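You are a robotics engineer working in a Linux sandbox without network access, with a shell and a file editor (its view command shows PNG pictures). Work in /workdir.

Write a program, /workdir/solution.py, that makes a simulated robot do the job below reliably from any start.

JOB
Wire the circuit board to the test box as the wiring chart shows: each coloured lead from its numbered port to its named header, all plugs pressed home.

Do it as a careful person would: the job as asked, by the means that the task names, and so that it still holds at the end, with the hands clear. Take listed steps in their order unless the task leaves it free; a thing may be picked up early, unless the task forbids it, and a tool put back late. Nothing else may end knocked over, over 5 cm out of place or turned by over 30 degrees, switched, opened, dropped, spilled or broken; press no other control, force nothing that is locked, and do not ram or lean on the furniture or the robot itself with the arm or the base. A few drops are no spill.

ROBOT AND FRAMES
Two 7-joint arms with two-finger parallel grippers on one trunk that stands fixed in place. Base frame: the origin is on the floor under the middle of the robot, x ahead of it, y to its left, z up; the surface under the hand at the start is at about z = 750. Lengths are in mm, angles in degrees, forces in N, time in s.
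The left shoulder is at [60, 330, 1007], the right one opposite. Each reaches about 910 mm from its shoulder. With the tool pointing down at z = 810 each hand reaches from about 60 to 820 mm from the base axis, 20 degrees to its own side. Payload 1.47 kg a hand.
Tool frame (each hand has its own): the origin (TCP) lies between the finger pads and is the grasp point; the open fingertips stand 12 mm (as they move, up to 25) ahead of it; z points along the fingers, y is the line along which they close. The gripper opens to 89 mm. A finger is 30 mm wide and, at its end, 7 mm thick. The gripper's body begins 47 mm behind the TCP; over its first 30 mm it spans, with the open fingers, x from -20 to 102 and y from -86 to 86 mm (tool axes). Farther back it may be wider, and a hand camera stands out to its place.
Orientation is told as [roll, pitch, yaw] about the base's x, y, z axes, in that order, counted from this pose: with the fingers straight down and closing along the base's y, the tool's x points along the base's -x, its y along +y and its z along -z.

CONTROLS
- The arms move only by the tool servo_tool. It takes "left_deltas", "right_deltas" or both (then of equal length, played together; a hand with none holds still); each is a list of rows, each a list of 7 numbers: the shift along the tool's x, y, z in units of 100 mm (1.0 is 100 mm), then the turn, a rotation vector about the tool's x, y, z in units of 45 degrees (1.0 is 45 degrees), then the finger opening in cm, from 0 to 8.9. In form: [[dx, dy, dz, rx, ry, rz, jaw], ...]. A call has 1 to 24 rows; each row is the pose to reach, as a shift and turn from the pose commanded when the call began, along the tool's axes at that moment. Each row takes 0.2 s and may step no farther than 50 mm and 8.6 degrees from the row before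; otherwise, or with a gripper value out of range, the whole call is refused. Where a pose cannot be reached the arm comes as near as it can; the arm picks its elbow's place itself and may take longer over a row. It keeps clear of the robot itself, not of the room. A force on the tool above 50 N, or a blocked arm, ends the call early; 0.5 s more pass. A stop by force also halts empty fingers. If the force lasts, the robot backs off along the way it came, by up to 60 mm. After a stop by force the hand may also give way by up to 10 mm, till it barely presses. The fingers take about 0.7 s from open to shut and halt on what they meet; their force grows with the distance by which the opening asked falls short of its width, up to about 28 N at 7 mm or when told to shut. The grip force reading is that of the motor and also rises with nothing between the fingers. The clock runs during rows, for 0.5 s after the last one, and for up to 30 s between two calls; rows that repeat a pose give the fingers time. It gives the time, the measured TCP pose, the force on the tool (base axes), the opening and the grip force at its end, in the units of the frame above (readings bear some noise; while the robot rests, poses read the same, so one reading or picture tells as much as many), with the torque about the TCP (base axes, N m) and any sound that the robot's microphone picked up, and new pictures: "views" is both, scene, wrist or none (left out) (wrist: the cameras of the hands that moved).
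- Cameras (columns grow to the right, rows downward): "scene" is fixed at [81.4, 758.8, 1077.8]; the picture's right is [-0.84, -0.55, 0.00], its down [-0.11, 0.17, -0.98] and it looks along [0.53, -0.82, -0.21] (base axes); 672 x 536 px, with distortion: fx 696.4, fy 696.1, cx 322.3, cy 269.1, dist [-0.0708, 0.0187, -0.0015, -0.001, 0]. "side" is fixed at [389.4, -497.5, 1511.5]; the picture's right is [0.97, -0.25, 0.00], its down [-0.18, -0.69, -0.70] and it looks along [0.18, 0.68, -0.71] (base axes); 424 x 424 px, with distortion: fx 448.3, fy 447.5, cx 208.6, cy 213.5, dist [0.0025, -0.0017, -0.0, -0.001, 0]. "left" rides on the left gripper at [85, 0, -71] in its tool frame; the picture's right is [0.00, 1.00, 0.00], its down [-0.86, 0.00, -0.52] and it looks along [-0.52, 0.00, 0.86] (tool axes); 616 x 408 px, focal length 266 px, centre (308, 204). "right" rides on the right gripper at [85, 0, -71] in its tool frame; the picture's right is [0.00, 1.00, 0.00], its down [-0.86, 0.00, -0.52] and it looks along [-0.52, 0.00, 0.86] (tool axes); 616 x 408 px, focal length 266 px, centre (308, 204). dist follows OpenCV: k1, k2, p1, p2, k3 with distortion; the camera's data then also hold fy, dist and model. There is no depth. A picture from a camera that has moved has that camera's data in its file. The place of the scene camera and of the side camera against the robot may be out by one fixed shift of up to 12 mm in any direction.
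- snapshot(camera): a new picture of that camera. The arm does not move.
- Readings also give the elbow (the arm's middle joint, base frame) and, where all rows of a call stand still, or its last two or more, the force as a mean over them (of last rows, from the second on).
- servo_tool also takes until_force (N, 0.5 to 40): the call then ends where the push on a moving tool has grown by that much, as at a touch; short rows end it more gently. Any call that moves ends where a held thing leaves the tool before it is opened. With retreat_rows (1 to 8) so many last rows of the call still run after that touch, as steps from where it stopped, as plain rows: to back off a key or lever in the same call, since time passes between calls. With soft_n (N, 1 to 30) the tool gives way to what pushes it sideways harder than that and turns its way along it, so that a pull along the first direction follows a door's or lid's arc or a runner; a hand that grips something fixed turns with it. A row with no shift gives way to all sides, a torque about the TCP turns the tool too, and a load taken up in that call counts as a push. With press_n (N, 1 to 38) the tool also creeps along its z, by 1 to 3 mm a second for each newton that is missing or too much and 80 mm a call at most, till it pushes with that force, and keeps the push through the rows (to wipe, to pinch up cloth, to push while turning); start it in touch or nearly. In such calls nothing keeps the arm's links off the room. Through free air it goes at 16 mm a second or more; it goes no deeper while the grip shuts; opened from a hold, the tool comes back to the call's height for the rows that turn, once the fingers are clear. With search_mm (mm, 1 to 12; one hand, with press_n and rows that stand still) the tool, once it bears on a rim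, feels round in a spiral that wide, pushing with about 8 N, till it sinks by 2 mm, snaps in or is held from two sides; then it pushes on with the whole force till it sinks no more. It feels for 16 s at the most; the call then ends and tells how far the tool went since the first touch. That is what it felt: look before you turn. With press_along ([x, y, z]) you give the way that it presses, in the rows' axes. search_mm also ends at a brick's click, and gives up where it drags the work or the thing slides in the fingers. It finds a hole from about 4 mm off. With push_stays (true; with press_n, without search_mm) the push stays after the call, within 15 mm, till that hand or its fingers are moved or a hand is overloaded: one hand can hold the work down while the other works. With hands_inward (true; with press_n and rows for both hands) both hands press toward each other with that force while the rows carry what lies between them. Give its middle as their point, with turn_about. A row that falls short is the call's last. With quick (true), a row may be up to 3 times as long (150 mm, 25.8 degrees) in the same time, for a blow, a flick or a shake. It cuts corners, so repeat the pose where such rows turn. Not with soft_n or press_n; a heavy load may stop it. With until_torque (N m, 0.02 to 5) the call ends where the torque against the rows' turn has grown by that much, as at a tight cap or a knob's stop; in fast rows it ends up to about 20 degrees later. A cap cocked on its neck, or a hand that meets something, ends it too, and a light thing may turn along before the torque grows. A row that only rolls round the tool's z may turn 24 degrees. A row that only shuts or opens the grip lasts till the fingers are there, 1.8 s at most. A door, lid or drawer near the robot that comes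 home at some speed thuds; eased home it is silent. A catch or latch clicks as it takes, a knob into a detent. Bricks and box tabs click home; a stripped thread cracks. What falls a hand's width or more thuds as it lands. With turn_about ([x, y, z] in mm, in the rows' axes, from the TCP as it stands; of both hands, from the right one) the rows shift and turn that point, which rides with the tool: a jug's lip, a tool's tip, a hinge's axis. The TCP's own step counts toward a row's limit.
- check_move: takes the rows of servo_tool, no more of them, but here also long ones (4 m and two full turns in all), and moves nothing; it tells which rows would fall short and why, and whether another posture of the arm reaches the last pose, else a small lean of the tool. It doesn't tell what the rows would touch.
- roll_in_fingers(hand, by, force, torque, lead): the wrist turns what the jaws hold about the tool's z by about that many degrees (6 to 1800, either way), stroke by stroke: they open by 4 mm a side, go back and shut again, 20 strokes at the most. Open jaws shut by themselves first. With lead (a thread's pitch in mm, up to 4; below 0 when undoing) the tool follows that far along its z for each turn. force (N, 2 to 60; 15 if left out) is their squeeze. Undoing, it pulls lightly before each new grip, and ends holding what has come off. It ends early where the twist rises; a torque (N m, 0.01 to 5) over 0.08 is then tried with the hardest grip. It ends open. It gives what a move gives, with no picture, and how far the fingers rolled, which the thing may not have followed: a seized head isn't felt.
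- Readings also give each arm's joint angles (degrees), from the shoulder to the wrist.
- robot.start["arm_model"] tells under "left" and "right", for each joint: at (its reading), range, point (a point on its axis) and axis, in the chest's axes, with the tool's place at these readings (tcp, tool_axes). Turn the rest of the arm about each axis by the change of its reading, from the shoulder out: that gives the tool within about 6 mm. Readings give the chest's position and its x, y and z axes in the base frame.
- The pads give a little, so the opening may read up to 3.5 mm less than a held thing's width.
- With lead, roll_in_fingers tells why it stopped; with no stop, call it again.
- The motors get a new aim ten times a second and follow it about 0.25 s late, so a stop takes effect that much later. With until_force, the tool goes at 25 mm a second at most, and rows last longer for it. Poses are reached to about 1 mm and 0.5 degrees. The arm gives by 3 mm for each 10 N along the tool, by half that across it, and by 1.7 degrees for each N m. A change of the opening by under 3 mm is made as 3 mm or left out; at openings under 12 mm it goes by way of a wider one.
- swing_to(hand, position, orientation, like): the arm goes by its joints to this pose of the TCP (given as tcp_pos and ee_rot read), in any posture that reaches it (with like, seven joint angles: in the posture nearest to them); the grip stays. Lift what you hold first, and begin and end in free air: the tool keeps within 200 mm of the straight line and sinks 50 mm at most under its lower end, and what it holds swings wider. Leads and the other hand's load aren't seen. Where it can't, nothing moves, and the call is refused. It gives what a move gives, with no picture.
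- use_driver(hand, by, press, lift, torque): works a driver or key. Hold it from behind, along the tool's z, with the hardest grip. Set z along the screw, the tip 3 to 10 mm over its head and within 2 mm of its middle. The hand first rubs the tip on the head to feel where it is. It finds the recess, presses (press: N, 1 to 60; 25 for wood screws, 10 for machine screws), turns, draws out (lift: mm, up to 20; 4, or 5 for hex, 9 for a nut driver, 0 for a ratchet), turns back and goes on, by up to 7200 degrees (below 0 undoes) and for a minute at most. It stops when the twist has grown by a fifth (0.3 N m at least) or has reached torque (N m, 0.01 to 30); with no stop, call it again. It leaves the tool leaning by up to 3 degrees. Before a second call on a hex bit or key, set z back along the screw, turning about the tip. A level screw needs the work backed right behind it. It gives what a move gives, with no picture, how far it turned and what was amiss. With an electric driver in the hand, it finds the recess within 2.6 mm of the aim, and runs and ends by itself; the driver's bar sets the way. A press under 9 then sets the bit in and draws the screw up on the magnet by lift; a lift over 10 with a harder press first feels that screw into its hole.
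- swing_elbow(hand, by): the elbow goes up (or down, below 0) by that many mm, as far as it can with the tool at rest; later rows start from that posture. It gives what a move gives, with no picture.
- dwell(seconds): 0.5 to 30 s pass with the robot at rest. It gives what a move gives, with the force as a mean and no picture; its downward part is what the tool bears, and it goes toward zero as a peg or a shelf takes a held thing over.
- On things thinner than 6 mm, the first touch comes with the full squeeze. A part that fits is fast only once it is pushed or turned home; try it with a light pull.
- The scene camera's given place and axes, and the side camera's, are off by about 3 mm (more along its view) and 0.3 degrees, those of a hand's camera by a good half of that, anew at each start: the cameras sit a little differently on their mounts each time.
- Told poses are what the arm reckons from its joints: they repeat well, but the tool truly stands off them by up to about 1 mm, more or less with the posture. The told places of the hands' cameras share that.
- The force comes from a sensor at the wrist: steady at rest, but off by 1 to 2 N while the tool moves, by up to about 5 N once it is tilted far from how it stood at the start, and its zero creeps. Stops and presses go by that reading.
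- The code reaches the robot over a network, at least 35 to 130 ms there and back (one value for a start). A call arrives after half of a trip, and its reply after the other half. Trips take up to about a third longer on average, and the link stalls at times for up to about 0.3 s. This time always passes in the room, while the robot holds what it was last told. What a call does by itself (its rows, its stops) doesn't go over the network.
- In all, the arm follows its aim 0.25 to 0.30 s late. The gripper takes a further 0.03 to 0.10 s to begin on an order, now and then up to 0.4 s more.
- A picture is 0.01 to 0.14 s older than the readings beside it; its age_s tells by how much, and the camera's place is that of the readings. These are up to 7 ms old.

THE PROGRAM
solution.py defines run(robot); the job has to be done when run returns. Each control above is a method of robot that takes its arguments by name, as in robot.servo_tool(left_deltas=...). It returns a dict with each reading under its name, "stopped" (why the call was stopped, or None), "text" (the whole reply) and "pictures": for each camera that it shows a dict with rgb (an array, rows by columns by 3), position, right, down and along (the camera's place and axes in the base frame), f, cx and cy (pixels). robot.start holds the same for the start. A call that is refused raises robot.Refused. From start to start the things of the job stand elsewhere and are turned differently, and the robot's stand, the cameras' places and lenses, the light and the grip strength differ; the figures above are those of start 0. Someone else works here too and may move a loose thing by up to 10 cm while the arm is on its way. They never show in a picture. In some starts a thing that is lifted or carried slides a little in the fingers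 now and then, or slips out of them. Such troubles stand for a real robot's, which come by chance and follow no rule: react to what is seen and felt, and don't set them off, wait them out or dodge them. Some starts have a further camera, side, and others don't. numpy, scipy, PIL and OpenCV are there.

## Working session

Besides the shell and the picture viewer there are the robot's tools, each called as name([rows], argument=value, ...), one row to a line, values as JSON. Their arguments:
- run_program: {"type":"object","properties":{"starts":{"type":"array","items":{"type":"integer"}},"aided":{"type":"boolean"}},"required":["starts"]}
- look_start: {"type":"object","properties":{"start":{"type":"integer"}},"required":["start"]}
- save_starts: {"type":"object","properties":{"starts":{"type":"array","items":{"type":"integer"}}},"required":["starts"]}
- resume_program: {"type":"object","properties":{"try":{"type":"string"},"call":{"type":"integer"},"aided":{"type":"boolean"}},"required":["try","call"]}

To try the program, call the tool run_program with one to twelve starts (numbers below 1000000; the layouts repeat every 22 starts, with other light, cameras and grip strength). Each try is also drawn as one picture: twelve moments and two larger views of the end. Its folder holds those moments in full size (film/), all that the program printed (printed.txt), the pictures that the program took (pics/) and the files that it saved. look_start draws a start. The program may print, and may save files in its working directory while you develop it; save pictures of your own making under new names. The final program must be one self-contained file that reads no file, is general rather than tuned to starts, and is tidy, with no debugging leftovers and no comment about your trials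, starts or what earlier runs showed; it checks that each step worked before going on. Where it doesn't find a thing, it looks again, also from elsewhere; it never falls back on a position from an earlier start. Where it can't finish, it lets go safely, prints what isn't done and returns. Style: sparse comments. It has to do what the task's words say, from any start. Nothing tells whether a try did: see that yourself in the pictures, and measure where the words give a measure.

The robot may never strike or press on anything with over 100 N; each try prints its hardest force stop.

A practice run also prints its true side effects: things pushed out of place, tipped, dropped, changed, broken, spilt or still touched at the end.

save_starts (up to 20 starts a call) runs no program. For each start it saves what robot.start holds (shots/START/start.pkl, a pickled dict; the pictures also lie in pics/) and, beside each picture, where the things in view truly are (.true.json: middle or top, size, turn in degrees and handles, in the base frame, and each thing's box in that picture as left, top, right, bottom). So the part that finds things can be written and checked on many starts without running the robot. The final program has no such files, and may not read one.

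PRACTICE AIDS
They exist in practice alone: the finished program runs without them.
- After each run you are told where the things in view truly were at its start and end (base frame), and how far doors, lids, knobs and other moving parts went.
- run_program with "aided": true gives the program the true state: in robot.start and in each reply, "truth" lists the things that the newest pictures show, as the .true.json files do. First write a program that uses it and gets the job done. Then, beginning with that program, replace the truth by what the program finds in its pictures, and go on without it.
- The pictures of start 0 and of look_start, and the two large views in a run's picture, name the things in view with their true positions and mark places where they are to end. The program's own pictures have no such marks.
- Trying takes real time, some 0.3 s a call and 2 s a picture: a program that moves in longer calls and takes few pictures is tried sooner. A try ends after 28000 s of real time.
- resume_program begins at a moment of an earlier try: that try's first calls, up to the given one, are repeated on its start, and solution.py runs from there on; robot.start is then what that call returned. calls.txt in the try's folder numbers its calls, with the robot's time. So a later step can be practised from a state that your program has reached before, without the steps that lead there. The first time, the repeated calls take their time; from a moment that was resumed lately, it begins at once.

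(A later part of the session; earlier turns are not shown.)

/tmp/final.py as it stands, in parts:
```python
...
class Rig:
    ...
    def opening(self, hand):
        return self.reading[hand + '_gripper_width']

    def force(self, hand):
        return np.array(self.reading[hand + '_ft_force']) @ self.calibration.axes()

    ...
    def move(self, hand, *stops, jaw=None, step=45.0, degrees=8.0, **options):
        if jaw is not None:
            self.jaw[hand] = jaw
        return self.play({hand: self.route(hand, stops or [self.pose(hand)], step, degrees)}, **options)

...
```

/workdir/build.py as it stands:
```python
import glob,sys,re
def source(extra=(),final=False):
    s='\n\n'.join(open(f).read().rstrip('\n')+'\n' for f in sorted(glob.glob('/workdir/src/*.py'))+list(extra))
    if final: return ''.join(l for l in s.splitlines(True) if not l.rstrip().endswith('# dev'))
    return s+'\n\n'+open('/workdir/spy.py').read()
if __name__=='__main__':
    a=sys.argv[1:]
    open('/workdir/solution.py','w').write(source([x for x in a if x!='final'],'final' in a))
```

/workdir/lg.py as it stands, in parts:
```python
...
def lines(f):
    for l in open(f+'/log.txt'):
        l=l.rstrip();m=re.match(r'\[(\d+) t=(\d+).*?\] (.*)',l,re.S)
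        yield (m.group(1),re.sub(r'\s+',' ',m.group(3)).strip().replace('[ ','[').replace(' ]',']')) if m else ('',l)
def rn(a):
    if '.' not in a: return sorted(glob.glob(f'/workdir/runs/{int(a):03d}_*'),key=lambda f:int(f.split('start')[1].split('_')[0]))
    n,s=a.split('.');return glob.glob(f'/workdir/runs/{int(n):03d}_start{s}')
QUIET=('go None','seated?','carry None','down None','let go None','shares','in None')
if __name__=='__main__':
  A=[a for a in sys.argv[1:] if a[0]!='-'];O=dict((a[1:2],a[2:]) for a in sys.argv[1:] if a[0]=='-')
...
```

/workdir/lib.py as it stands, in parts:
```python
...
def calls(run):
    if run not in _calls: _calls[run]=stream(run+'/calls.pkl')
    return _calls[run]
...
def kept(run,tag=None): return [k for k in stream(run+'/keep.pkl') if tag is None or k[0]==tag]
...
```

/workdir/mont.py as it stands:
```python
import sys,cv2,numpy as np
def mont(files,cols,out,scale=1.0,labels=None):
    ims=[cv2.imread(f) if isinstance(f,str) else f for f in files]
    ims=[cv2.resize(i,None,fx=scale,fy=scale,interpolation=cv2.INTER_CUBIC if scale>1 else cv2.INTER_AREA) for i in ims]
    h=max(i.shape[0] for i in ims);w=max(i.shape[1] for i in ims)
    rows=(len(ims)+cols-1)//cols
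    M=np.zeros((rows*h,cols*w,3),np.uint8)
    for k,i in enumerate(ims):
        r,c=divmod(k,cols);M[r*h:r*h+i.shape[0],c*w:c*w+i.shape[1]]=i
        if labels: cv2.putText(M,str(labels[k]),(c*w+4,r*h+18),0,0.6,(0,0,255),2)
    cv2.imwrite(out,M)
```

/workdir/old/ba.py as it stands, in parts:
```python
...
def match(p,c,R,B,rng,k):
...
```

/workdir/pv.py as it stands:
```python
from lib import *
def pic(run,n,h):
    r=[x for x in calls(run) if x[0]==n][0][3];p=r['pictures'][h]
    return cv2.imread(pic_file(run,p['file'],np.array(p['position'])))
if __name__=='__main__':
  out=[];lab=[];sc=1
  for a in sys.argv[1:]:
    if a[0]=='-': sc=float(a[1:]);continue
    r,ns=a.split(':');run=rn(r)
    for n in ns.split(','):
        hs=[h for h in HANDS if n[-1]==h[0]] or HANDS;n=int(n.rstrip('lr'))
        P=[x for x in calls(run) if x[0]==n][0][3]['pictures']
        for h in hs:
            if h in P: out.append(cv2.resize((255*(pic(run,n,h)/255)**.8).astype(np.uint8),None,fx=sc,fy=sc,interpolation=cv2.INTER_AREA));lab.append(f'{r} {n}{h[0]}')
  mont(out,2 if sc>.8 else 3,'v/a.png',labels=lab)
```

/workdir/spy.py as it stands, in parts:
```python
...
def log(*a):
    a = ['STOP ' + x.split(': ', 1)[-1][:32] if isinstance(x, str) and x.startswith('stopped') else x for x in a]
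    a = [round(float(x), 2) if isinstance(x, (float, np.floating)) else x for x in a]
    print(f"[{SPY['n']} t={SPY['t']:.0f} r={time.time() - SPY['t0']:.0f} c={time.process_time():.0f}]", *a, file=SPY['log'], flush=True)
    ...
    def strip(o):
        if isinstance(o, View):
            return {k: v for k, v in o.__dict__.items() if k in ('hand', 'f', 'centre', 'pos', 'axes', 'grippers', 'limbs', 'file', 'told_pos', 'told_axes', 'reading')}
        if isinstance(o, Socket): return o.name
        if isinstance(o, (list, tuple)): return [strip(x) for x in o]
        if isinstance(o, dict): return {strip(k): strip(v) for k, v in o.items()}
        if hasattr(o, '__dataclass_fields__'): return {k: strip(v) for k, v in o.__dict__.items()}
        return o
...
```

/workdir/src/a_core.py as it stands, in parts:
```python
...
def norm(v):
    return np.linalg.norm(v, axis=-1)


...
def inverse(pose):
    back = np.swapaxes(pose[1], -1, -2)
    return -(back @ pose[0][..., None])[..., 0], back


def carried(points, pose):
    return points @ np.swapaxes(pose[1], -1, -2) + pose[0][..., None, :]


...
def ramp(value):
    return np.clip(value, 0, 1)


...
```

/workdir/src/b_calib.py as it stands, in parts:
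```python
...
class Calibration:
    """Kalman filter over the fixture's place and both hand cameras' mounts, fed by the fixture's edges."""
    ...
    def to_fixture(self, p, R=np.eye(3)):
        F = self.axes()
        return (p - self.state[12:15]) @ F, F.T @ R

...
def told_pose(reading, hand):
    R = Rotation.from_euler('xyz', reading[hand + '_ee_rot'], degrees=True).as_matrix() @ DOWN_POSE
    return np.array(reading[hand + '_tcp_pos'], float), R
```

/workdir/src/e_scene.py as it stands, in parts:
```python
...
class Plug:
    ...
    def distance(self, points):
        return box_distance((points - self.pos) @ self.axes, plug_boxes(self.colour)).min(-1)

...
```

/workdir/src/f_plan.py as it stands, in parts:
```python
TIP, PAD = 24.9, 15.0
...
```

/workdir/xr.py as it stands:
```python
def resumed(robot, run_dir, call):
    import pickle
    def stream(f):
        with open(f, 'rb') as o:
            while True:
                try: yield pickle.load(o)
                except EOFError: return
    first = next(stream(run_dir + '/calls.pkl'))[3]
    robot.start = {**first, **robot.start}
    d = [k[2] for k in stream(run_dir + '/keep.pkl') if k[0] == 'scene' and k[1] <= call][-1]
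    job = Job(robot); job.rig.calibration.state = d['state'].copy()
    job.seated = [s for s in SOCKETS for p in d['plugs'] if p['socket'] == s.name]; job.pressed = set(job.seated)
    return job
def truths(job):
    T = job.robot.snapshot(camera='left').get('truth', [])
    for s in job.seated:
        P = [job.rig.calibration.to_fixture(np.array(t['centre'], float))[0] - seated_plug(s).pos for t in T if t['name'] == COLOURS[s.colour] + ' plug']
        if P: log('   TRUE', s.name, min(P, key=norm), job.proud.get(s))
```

View /workdir/v/a.png

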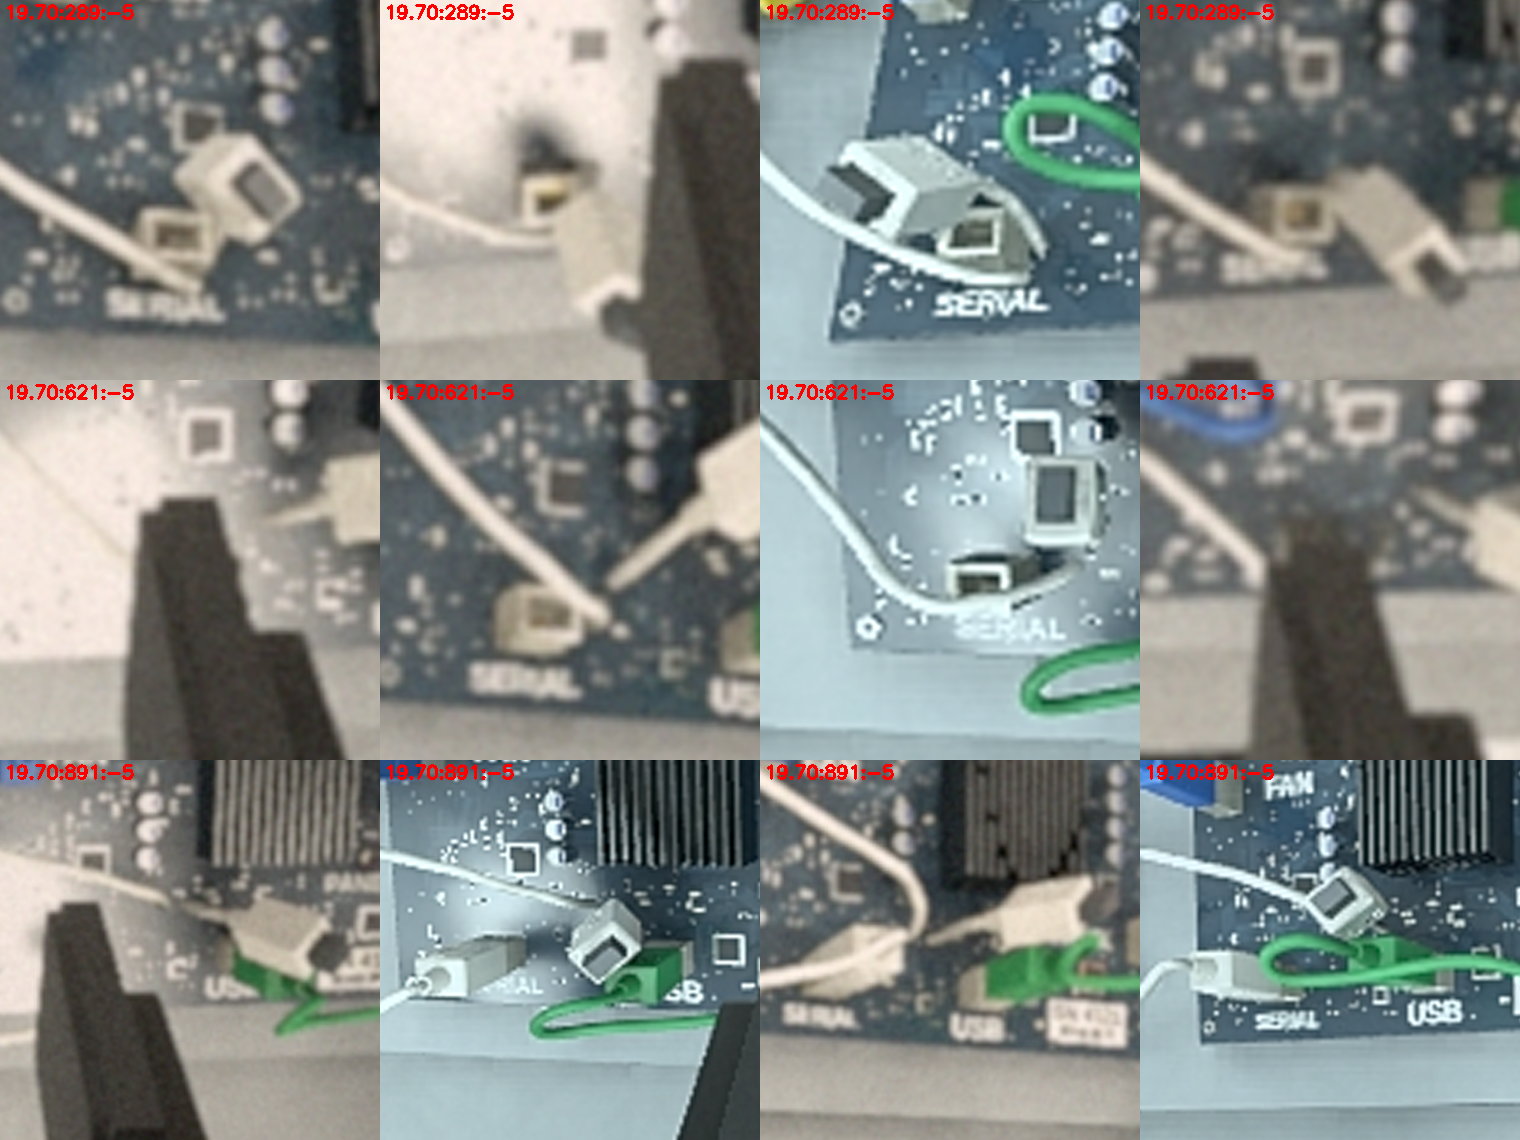

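```bash
cd /workdir; cat > t43.py <<'E'
from lg import *
import numpy as np,collections
rows=[]
for b in sys.argv[1:]:
    for f in rn(b):
        held=None
        for n,l in lines(f):
            if l.startswith('held'): held=re.search(r'\] (-?[\d.]+) fit (-?[\d.]+) (-?[\d.]+)',l).groups()
            if l.startswith('area'): area=l
            if l.startswith('seat '): sock=l.split(' tool')[0][5:]
            if l.startswith('probe'):
                m=re.match(r'probe \((.*?)\) \[(.*?)\] (-?[\d.]+) (.*?) (-?[\d.]+) \[',l)
                if not m: continue
                off=np.array(eval(m[1]),float);end=np.array(m[2].split(),float)
                T=np.array([[float(x) for x in t] for t in re.findall(r'(-?[\d.]+)@(-?\d+)/(\d+)',m[4])])
                rows.append(dict(run=f[-11:].replace('start','').strip('/'),n=int(n),snap='SNAP' in l,drift=np.linalg.norm(end-off),h0=float(m[3]),T=T,txt=m[4],held=held,area=area,sock=sock))
if __name__=='__main__':
  good=[r for r in rows if r['snap']];bad=[r for r in rows if not r['snap']]
  print(len(good),len(bad))
  for name,R in (('good',good),('bad',bad)):
    print(name,'drift',np.histogram([r['drift'] for r in R],[0,1,2,3,4,5,7,10,99])[0])
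    print(name,'lat',np.histogram([r['T'][:,2].max() for r in R],[0,2,4,6,8,10,12,99])[0])
    print(name,'h0',np.histogram([r['h0'] for r in R],[-9,4,6,7,8,9,10,11,12,99])[0])
    for H in (7,6,5):
        print(name,'steps above',H,np.bincount([(r['T'][:,0]>H).sum() for r in R]))
    print(name,'fit',np.histogram([float(r['held'][1]) for r in R if r['held']],[-9,0,.15,.3,.45,.6,.75,2])[0])
  for r in good:
    if (r['T'][:,0]>6).sum()>=3 or r['drift']>3.5 or r['T'][:,2].max()>=8: print('G',r['run'],r['n'],r['sock'],f"{r['drift']:.1f}",r['h0'],r['txt'],r['held'])
  for r in bad:
    if len(r['T'])>=5 or r['drift']>3.5: print('B',r['run'],r['n'],r['sock'],f"{r['drift']:.1f}",r['h0'],r['txt'],r['held'],r['area'][5:30])
E
python t43.py 17 19 | cut -c1-200
```

```text
319 231
good drift [247  68   3   1   0   0   0   0]
good lat [ 44 248  25   2   0   0   0]
good h0 [  1   5  16 136 121  33   4   2   1]
good steps above 7 [146 116  50   7]
good steps above 6 [ 15  90 197  16   1]
good steps above 5 [  2  17 212  84   4]
good fit [ 15   5  14  25   7  30 223]
bad drift [139  30  28  19   7   4   2   2]
bad lat [ 23 168  34   4   1   0   1]
bad h0 [ 3  7 14 57 64 38 33 12  3]
bad steps above 7 [ 36   6 108  27  37  13   4]
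bad steps above 6 [ 15   4 123  28  37  17   7]
bad steps above 5 [ 10   2 124  33  38  17   7]
bad fit [ 14   9   3  15  19  43 128]
G 017_57 582 left port 1 0.2 10.5 8.7@4/2 8.2@8/3 6.2@12/2 1.8@10/3SNAP ('0.3', '0.78', '277.88')
G 017_57 883 left port 3 0.6 8.8 8.2@5/2 7.8@9/2 6.2@10/1 1.5@12/1SNAP ('0.1', '0.65', '240.8')
G 017_58 919 left port 3 1.5 12.6 11.6@3/1 11.1@7/0 9.7@13/3 2.4@3/7SNAP ('0.0', '0.77', '271.8')
G 017_59 241 right port 5 1.6 7.9 6.9@4/2 6.7@9/2 6.5@13/4 3.3@14/2 -0.4@16/0SNAP ('0.0', '0.87', '435.64')
G 017_61 497 left port 1 0.8 9.7 9.4@5/2 8.0@7/1 6.4@12/1 1.8@11/1SNAP ('0.1', '0.72', '242.52')
G 017_64 127 left CPU 2.4 7.4 7.4@6/0 7.0@10/1 6.7@14/2 4.4@14/1 0.9@17/1 -1.2@23/2SNAP ('0.2', '0.89', '444.24')
G 017_67 565 left port 3 2.8 9.9 10.2@4/1 8.8@7/0 7.1@11/1 2.7@13/4SNAP ('0.0', '0.6', '170.47')
G 019_68 769 left port 2 0.4 7.7 7.3@4/1 7.1@9/3 6.9@13/2 4.2@14/1 0.3@15/1SNAP ('0.3', '0.79', '352.75')
G 019_68 827 right port 5 0.6 7.6 7.4@5/1 6.7@9/1 6.6@13/3 4.7@15/1 0.2@16/2SNAP ('0.3', '0.88', '425.34')
G 019_69 254 left CPU 2.7 11.0 10.3@5/1 9.9@10/3 8.8@13/7 4.5@12/0 0.8@16/1SNAP ('0.0', '0.9', '402.01')
G 019_75 165 right FAN 1.7 8.6 8.2@5/2 7.4@8/3 6.1@11/1 1.9@12/1SNAP ('0.5', '0.81', '278.7')
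G 019_75 483 left port 2 0.4 9.0 8.6@4/2 8.0@9/2 6.4@11/1 5.4@15/1 1.5@17/0SNAP ('0.0', '0.86', '393.21')
G 019_76 377 left port 3 0.5 7.9 7.6@5/2 7.4@9/3 7.2@14/3 3.8@12/1 -0.3@15/1SNAP ('0.0', '0.71', '289.54')
G 019_78 204 right POWER 3.2 9.5 8.8@5/2 7.6@7/4 6.8@12/3 2.7@13/1 -0.8@16/1SNAP ('0.1', '0.88', '413.85')
G 019_78 357 right FAN 1.8 9.9 9.5@5/0 8.9@8/1 7.2@13/1 4.1@14/1SNAP ('0.1', '0.84', '339.16')
G 019_79 444 right SERIAL 0.8 8.2 7.8@5/1 7.7@10/2 7.4@14/2 0.4@8/2SNAP ('0.2', '0.17', '88.83')
G 019_79 643 left FAN 1.0 8.2 8.0@6/2 7.8@11/3 7.7@15/2 7.0@14/3 0.3@15/3SNAP ('0.0', '0.85', '470.13')
B 017_57 503 left FAN 0.6 9.4 7.3@4/0 6.6@10/2 4.9@12/1 3.8@18/2 3.4@23/1 3.4@26/1 ('0.1', '0.7', '308.27') [115.9] angle [26.5] cost
B 017_57 795 right port 3 0.8 8.4 7.2@4/2 7.1@8/1 5.5@12/3 4.7@14/1 4.2@20/3 3.6@23/2 ('0.0', '0.72', '309.5') [148.] angle [35.] cost 4
B 017_57 811 right port 3 0.8 8.7 6.8@4/2 6.2@8/2 5.6@12/3 4.9@16/2 4.5@20/1 3.8@24/2 ('0.0', '0.65', '225.19') [134.5] angle [35.8] cost
B 017_57 826 right port 3 0.9 8.0 6.9@3/3 5.8@8/2 4.5@11/0 3.8@15/2 3.4@20/3 1.9@22/0 ('0.0', '0.59', '230.48') [118.9] angle [33.7] cost
B 017_58 636 left port 3 4.5 13.3 12.8@4/1 12.2@7/2 10.7@11/3 10.8@17/1 10.7@22/2 ('0.0', '0.68', '251.04') [221.] angle [31.6] cost 
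B 017_58 674 left port 3 2.0 10.9 10.4@4/0 10.0@7/2 8.1@10/2 8.1@18/2 8.0@21/0 ('0.0', '0.7', '264.38') [189.7] angle [30.3] cost
B 017_58 685 left port 3 3.1 10.5 9.3@4/1 8.7@7/1 8.3@12/2 8.1@15/4 8.0@22/1 ('0.0', '0.7', '264.38') [189.7] angle [30.3] cost
B 017_58 706 left port 3 3.8 10.9 10.1@5/2 8.1@6/3 7.9@13/1 7.9@16/2 ('0.0', '0.7', '264.38') [189.7] angle [30.3] cost
B 017_58 734 left port 3 5.2 10.6 9.6@4/1 8.8@8/2 9.0@1/1 7.6@10/1 7.6@20/4 7.6@24/2 ('0.0', '0.7', '264.38') [189.7] angle [30.3] cost
B 017_58 772 left port 3 1.3 10.9 9.9@3/1 9.1@9/3 8.3@11/1 8.1@16/1 8.1@21/2 ('0.0', '0.77', '278.19') [205.9] angle [30.6] cost
B 017_58 784 left port 3 3.0 11.2 10.7@4/1 9.8@7/2 8.3@11/0 8.2@17/1 8.3@21/2 ('0.0', '0.77', '278.19') [205.9] angle [30.6] cost
B 017_58 808 left port 3 2.1 10.8 10.2@3/2 8.9@8/3 8.9@10/1 8.4@18/2 6.8@19/1 6.6@24/2 ('0.0', '0.77', '278.19') [205.9] angle [30.6] cost
B 017_58 853 left port 3 4.6 10.4 9.8@4/1 8.1@6/3 7.4@12/2 7.4@16/2 7.4@22/3 ('0.0', '0.77', '278.19') [205.9] angle [30.6] cost
B 017_59 67 right PANEL 0.6 7.3 6.5@6/1 6.0@10/1 4.3@13/0 2.3@16/1 1.9@24/3 1.6@26/1 ('0.0', '0.81', '288.44') [232.5] angle [7.4] cost 
B 017_60 139 right PANEL 0.6 12.4 7.9@2/1 7.7@10/3 7.5@15/3 7.7@19/2 7.5@23/1 ('0.1', '0.88', '432.15') [90.1] angle [1.7] cost 2
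B 017_60 347 right port 5 0.8 5.6 5.3@4/1 4.0@9/1 3.0@12/2 2.5@17/1 2.0@20/2 -0.0@22/1 ('-0.1', '0.71', '393.49') [94.1] angle [5.5] cost 3
B 017_61 461 left port 1 0.2 7.4 6.7@5/2 6.2@9/2 4.2@13/3 2.5@14/1 2.1@20/1 1.9@25/2 ('-0.1', '0.83', '389.8') [128.9] angle [37.5] cost
B 017_62 90 right SERIAL 3.2 10.9 10.1@5/1 9.3@11/3 8.5@12/1 2.0@-1/1 1.9@18/6 1.9@26/5 ('0.4', '0.35', '87.9') [147.3] angle [2.3] cost 
B 017_62 220 left USB 1.3 6.5 6.0@7/2 6.0@10/2 5.6@14/3 2.6@14/1 0.6@20/1 0.4@27/3 ('0.0', '0.73', '293.21') [156.8] angle [5.7] cost 
B 017_63 404 left port 1 0.8 7.7 7.0@4/1 6.3@8/0 4.2@12/1 3.7@17/3 3.6@20/2 3.3@25/0 ('0.0', '0.82', '351.49') [117.7] angle [41.8] cost
B 017_64 333 left port 2 9.0 10.7 9.9@4/1 9.6@8/3 7.0@10/6 7.0@17/3 6.9@21/3 ('-0.1', '0.87', '444.69') [117.] angle [1.3] cost 4
B 017_65 452 right port 5 0.8 9.1 7.7@3/2 7.3@8/3 5.8@12/3 5.1@15/1 4.4@19/1 2.5@22/2 ('0.0', '0.85', '310.18') [121.1] angle [36.5] cost
B 017_66 701 left port 3 1.1 8.0 7.2@5/1 6.4@8/2 4.7@12/2 2.7@14/1 2.2@20/1 1.9@25/2 ('0.0', '0.79', '313.55') [209.7] angle [15.3] cost
B 017_66 753 right port 4 1.7 11.2 10.7@3/0 9.2@7/1 7.9@10/1 7.9@16/2 7.9@21/3 ('0.0', '-0.05', '47.57') [125.4] angle [21.] cost 
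B 019_68 491 left CPU 4.4 7.2 7.1@5/1 6.8@10/3 5.8@13/3 3.7@14/2 -0.7@17/4 -0.9@24/3 ('0.2', '0.91', '563.87') [131.1] angle [1.5] cost 
B 019_69 118 left POWER 4.6 9.7 18.5@-2/0 12.4@1/1 ('0.7', '0.84', '380.24') [233.3] angle [5.3] cost 
B 019_69 231 left CPU 0.8 10.9 10.2@5/1 9.9@10/2 9.3@14/3 8.8@17/2 8.6@22/2 8.4@26/2 ('0.0', '0.9', '402.01') [272.2] angle [1.2] cost 
B 019_69 243 left CPU 2.4 11.0 10.5@6/1 9.4@9/3 9.7@10/3 8.0@20/5 8.0@23/4 8.0@27/3 ('0.0', '0.9', '402.01') [272.2] angle [1.2] cost 
B 019_70 245 left SERIAL 12.0 9.9 9.0@8/2 9.2@9/2 8.6@15/1 8.1@19/2 6.5@21/6 -1.9@18/12 ('0.5', '0.16', '52.18') [107.7] angle [50.] cost 
B 019_70 274 left SERIAL 2.5 5.5 4.2@6/2 2.4@8/2 2.0@14/0 1.9@19/1 2.0@25/2 ('-0.1', '0.56', '80.62') [90.] angle [11.] cost 3.
B 019_72 438 right port 3 5.3 10.5 9.9@5/1 9.1@8/1 7.4@11/3 7.5@16/3 7.5@20/4 ('0.0', '0.68', '239.73') [121.5] angle [35.2] cost
B 019_72 469 right port 3 3.8 8.9 8.4@4/2 7.3@7/2 7.4@13/3 7.3@16/2 ('0.0', '0.68', '239.73') [121.5] angle [35.2] cost
B 019_72 480 right port 3 4.7 9.6 8.3@4/2 8.6@9/2 7.6@12/3 7.5@17/4 7.4@20/2 ('0.0', '0.68', '239.73') [121.5] angle [35.2] cost
B 019_72 490 right port 3 3.6 10.8 8.5@3/2 7.7@7/2 7.6@13/3 7.6@16/0 ('0.0', '0.68', '239.73') [121.5] angle [35.2] cost
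B 019_72 501 right port 3 4.8 10.3 9.7@4/2 7.5@7/3 7.7@12/4 7.5@16/3 ('0.0', '0.68', '239.73') [121.5] angle [35.2] cost
B 019_72 535 right port 3 0.8 6.9 6.0@3/3 5.1@8/1 3.8@12/2 3.1@16/2 0.3@1/0 0.2@15/5 ('0.0', '0.57', '177.98') [115.3] angle [33.1] cost
B 019_72 734 left port 5 1.3 6.9 6.7@4/1 6.0@8/1 5.7@13/3 4.8@16/2 4.4@20/2 4.1@24/2 ('0.1', '0.87', '462.01') [123.2] angle [11.1] cost
B 019_73 26 left CPU 7.0 11.1 10.0@6/1 9.5@11/3 9.0@16/7 8.2@18/3 8.3@23/2 8.2@28/3 ('0.2', '0.92', '627.71') [123.1] angle [8.4] cost 
B 019_73 767 left port 3 7.3 9.8 9.7@6/0 9.2@11/2 8.3@12/1 7.0@16/1 3.2@17/4 -1.4@16/7 ('0.1', '0.76', '289.63') [94.9] angle [19.6] cost 
B 019_75 39 left SERIAL 0.5 7.1 6.6@4/1 4.9@11/1 4.4@15/3 3.9@19/2 1.3@19/1 1.1@27/3 ('0.1', '0.5', '112.01') [185.9] angle [2.4] cost 
B 019_76 90 left FAN 4.1 10.1 9.2@6/1 8.4@10/1 8.3@14/2 9.3@4/1 ('0.0', '0.76', '247.88') [241.2] angle [1.7] cost 
B 019_76 100 left FAN 11.4 9.6 8.9@6/1 8.5@10/1 8.4@14/2 7.7@17/3 -1.0@8/8 -2.2@28/6 ('0.0', '0.76', '247.88') [241.2] angle [1.7] cost 
B 019_78 72 right POWER 5.1 10.7 9.8@4/1 9.3@9/2 9.3@10/4 8.0@17/2 8.0@21/1 6.4@25/2 ('0.1', '0.86', '440.13') [251.9] angle [0.3] cost 
B 019_78 120 right POWER 3.3 10.8 9.9@4/1 9.3@6/4 8.4@15/2 8.4@18/2 8.4@22/2 ('0.1', '0.86', '440.13') [251.9] angle [0.3] cost 
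B 019_78 142 right POWER 3.8 9.3 8.6@4/1 7.6@8/3 6.9@13/1 6.8@17/3 6.7@21/1 ('0.1', '0.88', '413.85') [253.4] angle [0.7] cost 
B 019_78 170 right POWER 3.1 8.9 8.0@5/2 7.6@8/3 6.9@13/2 6.9@19/1 6.9@22/3 ('0.1', '0.88', '413.85') [253.4] angle [0.7] cost 
B 019_78 192 right POWER 2.1 9.0 8.2@4/2 7.5@7/4 7.0@14/0 7.0@19/2 7.0@22/3 ('0.1', '0.88', '413.85') [253.4] angle [0.7] cost 
B 019_78 239 right USB 2.4 11.9 10.4@5/2 10.2@9/1 8.9@11/3 8.9@18/0 8.9@24/1 ('0.1', '0.75', '301.18') [179.8] angle [0.7] cost 
B 019_78 259 right USB 2.9 11.9 10.1@4/1 9.4@10/2 8.9@14/2 7.9@18/3 3.5@15/3 2.7@26/1 ('0.1', '0.75', '301.18') [179.8] angle [0.7] cost 
B 019_79 132 right POWER 2.4 10.5 10.1@5/1 9.0@8/2 8.2@14/3 7.4@17/3 6.9@22/3 6.5@26/2 ('0.2', '0.87', '471.74') [268.5] angle [32.4] cost
```

```bash
cd /workdir; cat > x7.py <<'E'
def run(robot):
    job = resumed(robot, '/workdir/runs/019_start69', CALL)
    rig = job.rig
    for jaw in STAGES:
        s = rig.move(HAND, jaw=jaw, hold=1)
        log(jaw, s, rig.opening(HAND), rig.reading[HAND + '_gripper_force'], rig.force(HAND), rig.reading['t'])
    s = rig.move(HAND, jaw=0, hold=2, look=True)
    log(0, s, rig.opening(HAND), rig.reading[HAND + '_gripper_force'], rig.force(HAND))
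E
echo "CALL,HAND,STAGES=86,'right',(17,14)" > x8.py; python build.py xr.py x7.py x8.py; sed -n 84,90p runs/019_start69/calls.txt | cut -c1-150
```

```text
84 354.1 s servo_tool
85 355.1 s servo_tool
86 357.3 s servo_tool
87 358.6 s servo_tool
88 360.0 s servo_tool
89 366.4 s servo_tool
90 370.2 s servo_tool
```

resume_program(try="019_start69", call=86)

```text
start 69: the program ran to its end; ended at 361 s after 3 calls; force stops 0; side effects: red lead b is still touched; red lead is still touched; picture: runs/020_start69/film.png
truly, at the start (base frame, mm): red lead middle [571.0, 248.0, 765.0]; red plug middle [759.0, 266.0, 760.0], turned -22.0 degrees; red plug middle [454.0, 227.0, 761.0], turned -24.0 degrees; blue lead middle [597.0, 116.0, 782.0]; blue plug middle [654.0, 0.0, 765.0], turned -141.0 degrees; blue plug middle [528.0, 64.0, 784.0], turned -145.0 degrees; white lead middle [549.0, 157.0, 779.0]; white plug middle [495.0, 44.0, 784.0], turned -92.0 degrees; white plug middle [455.0, 181.0, 762.0], turned 149.0 degrees; yellow lead middle [608.0, 60.0, 776.0]; yellow plug middle [641.0, -38.0, 766.0], turned 9.0 degrees; yellow plug middle [584.0, 200.0, 764.0], turned -116.0 degrees; green lead middle [474.0, 118.0, 793.0]; green plug middle [498.0, 141.0, 784.0], turned -47.0 degrees; green plug middle [578.0, 174.0, 765.0], turned -83.0 degrees; orange lead middle [553.0, 32.0, 790.0]
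truly, at the end (base frame, mm): red lead middle [552.0, -147.0, 772.0]; red plug middle [698.0, -131.0, 757.0], turned -63.0 degrees; red plug middle [507.0, -180.0, 767.0], turned -112.0 degrees; blue lead middle [607.0, 90.0, 786.0]; blue plug middle [659.0, -2.0, 765.0], turned -134.0 degrees; blue plug middle [608.0, -22.0, 779.0], turned -92.0 degrees; white lead middle [563.0, 148.0, 776.0]; white plug middle [516.0, 31.0, 775.0], turned -123.0 degrees; white plug middle [454.0, 181.0, 760.0], turned 146.0 degrees; yellow lead middle [569.0, 25.0, 780.0]; yellow plug middle [641.0, -38.0, 766.0], turned 10.0 degrees; yellow plug middle [481.0, 143.0, 769.0], turned -80.0 degrees; green lead middle [567.0, -38.0, 793.0]; green plug middle [507.0, 64.0, 790.0], turned -90.0 degrees; green plug middle [497.0, -149.0, 760.0], turned 58.0 degrees; orange lead middle [562.0, -42.0, 787.0]
```

```bash
cd /workdir; cat runs/020_start69/log.txt; python pv.py 20.69:3r
```

```text
[1 t=358 r=1 c=1] 17 None 17.3 0.0 [-0.2  0.  -0.3] 358.3
[2 t=359 r=3 c=1] 14 None 14.9 1.7 [ 0.3 -0.  -0.2] 359.3
[3 t=361 r=5 c=1] 0 None 12.5 26.8 [-0.2  0.1  1.1]
[3 t=361 r=5 c=1] end 122 MB
```

View /workdir/v/a.png

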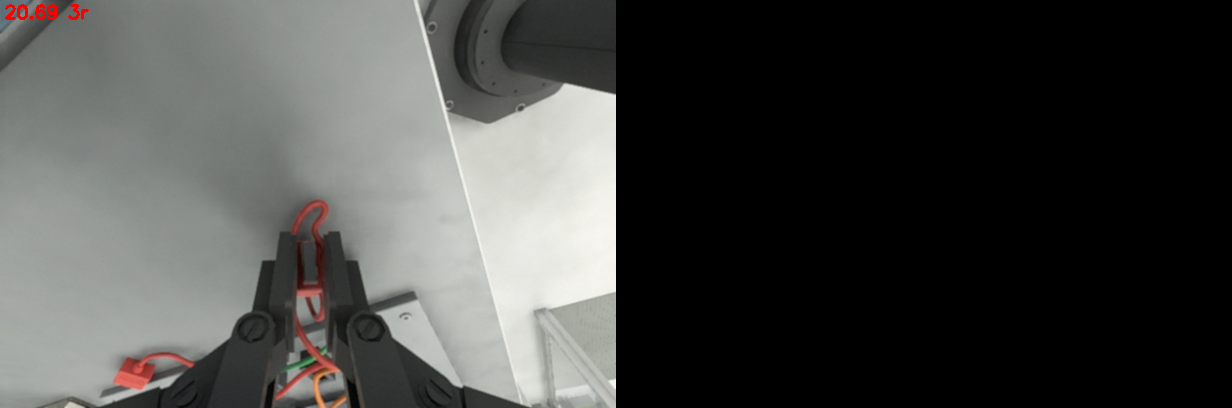

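```bash
cd /workdir; export OMP_NUM_THREADS=1 OPENBLAS_NUM_THREADS=1; sed -n 80,140p lib.py; cat > t44.py <<'E'
from lib import *
import re
from lg import lines
rows=[]
for run in rn('17')+rn('19'):
    L=list(lines(run));C={c[0]:c for c in calls(run)};S=[k for k in kept(run,'scene')]
    N={k[1]:k[2] for k in kept(run,'near')}
    step=None
    for n,l in L:
        if l.startswith('STEP'): step=(int(n),l)
        m=re.match(r'shut ([\d.]+) \[([\d.]+)\]',l)
        if m:
            n=int(n);d=[k for k in S if k[1]<=n][-1][2];pl=N[max(k for k in N if k<=n)]['plug']
            plug=Plug(pl['colour'],pl['pos'],pl['axes'])
            c=Calibration();c.state=d['state'];h='left' if 'left_deltas' in C[n][2] else 'right'
            pose=c.to_fixture(*told_pose(C[n-1][3],h));w=float(m[2]);opening=C[n-1][3][h+'_gripper_width']
            out=[]
            for own in (1,0):
                cords=np.concatenate([x for k,x in enumerate(d['cords']) if (k==plug.colour)==own]+[np.zeros((0,3))])
                local=carried(cords,inverse(pose));x,y,z=np.abs(local[:,0]),np.abs(local[:,1]),local[:,2]
                swept=ramp((PAD+2.8-x)/2)*ramp((TIP+2.6-z)/2.5)*(z>-45)
                beside=ramp((y-w/2+1.5)/1.5)*ramp((opening/2+.5-y)/1.5)
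                touching=ramp((12-plug.distance(cords))/5)
                out.append((swept*beside*touching).sum())
            rows.append((run[-11:],n,float(m[1])-w,*out,step[1][:100]))
pickle.dump(rows,open('/tmp/pinch.pkl','wb'))
R=np.array([r[2:5] for r in rows]);e=[-30,-1,.15,.35,.7,1.2,3,30]
print(e)
for k,name in ((1,'own'),(2,'foreign')):
    for lo,hi in ((0,.1),(.1,1),(1,2),(2,4),(4,99)):
        s=(R[:,k]>=lo)&(R[:,k]<hi);print(name,lo,hi,s.sum(),np.histogram(R[s,0],e)[0])
for r in rows:
    if r[0].endswith('69') and r[1]<110 or r[2]>.7: print(r[0],r[1],np.round(r[2:5],1),r[5])
E
python t44.py | cut -c1-170
```

```text
    for p in plugs: draw_plug(im,f,p,PAL[p.colour].tolist())
    return im
def scene_of(plugs,cords):
    S=Scene.__new__(Scene);S.cords=cords;S.plugs=[Plug(**p) for p in plugs]
    for p in S.plugs: p.socket=next((s for s in SOCKETS if s.name==p.socket),None)
    return S
def first_scene(i): return scene_of(*pickle.load(open(f'/workdir/v/scene{i}.pkl','rb')))
class FakeRobot:
    def __init__(self,start): self.start=start
def fake_rig(run,state,reading=None):
    rig=Rig(FakeRobot(calls(run)[0][3]));rig.calibration.state=state.copy()
    if reading: rig.reading=reading
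    return rig
def first_planner(i):
    run=survey_run(i);d=kept(run,'survey')[0][2]
    return Planner(fake_rig(run,d['state']),first_scene(i),Setbacks())
def tell(k):
    g=k.grip;return f"{k.cost:.1f} {k.hand[0]} {k.way} w{g.width[0]:.0f} o{k.opening:.0f} a{g.area[0]:.0f} r{g.rear[0]:.0f} f{g.front[0]:.0f} ang{g.angle()[0]:.0f} tilt{between(k.pose[1][:,2],-UP):.0f}"
def R_(run): return glob.glob(f'/workdir/runs/{run}')[0] if not os.path.isdir(run) else run
def rn(a):
    n,s=a.split('.');return f'/workdir/runs/{int(n):03d}_start{s}'
def item(run,tag,n): return [k[2] for k in kept(run,tag) if k[1]<=n][-1]
def true_plug(run,n,colour,near,state):
    c=Calibration();c.state=state
    T=[t for k,_,_,r in calls(run) if k==n for t in r.get('truth',[]) if t['name']==COLOURS[colour]+' plug']
    T=[(c.to_fixture(np.array(t['centre'],float))[0],t) for t in T]
    return min(T,key=lambda t:norm(t[0]-near)) if T else None

exec(open('/workdir/spy.py').read().split('def describe')[1].split('def keep')[0].join(['def describe','']))Traceback (most recent call last):
  File "/workdir/t44.py", line 5, in <module>
    for run in rn('17')+rn('19'):
               ~~^^^^^^
  File "/workdir/lib.py", line 100, in rn
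    n,s=a.split('.');return f'/workdir/runs/{int(n):03d}_start{s}'
    ^^^
ValueError: not enough values to unpack (expected 2, got 1)
```

```bash
cd /workdir && ls && wc -l src/* && cat build.py ed.py
```

```text
ba.pkl
build.py
cv.py
dev.py
ed.py
hv.py
lg.py
lib.py
mont.py
mp.py
old
pics
pv.py
runs
shots
sm.py
sol_dev_backup.py
solution.py
spy.py
src
src_ctx3
src_ctx4
src_ctx5
src_ctx7
src_ctx8
start0
t1.py
t10.py
t11.py
t12.py
t13.py
t14.py
t15.py
t2.py
t20.py
t21.py
t22.py
t23.py
t24.py
t25.py
t26.py
t27.py
t28.py
t29.py
t3.py
t30.py
t31.py
t32.py
t33.py
t34.py
t35.py
t36.py
t37.py
t38.py
t39.py
t4.py
t40.py
t41.py
t42.py
t43.py
t44.py
t5.py
t6.py
t7.py
t8.py
t9.py
v
why.py
x1.py
x2.py
x3.py
x4.py
x5.py
x6.py
x7.py
x8.py
xr.py
   179 src/a_core.py
   212 src/b_calib.py
   217 src/c_rig.py
   169 src/d_colour.py
   533 src/e_scene.py
   642 src/f_plan.py
   593 src/g_act.py
  2545 total
import glob,sys,re
def source(extra=(),final=False):
    s='\n\n'.join(open(f).read().rstrip('\n')+'\n' for f in sorted(glob.glob('/workdir/src/*.py'))+list(extra))
    if final: return ''.join(l for l in s.splitlines(True) if not l.rstrip().endswith('# dev'))
    return s+'\n\n'+open('/workdir/spy.py').read()
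if __name__=='__main__':
    a=sys.argv[1:]
    open('/workdir/solution.py','w').write(source([x for x in a if x!='final'],'final' in a))
R='/workdir/src/c_rig.py';G='/workdir/src/g_act.py';F='/workdir/src/f_plan.py';S='/workdir/src/e_scene.py';A='/workdir/src/a_core.py';D='/workdir/src/d_colour.py';B='/workdir/src/b_calib.py'
def sub(f,a,b):
    s=open(f).read()
    assert s.count(a)==1,(f,a,s.count(a))
    open(f,'w').write(s.replace(a,b))
def btw(f,a,b,new):
    s=open(f).read();assert s.count(a)==1,(a,s.count(a));i=s.index(a);j=s.index(b,i) if b else len(s)
    open(f,'w').write(s[:i]+new+s[j:])
```

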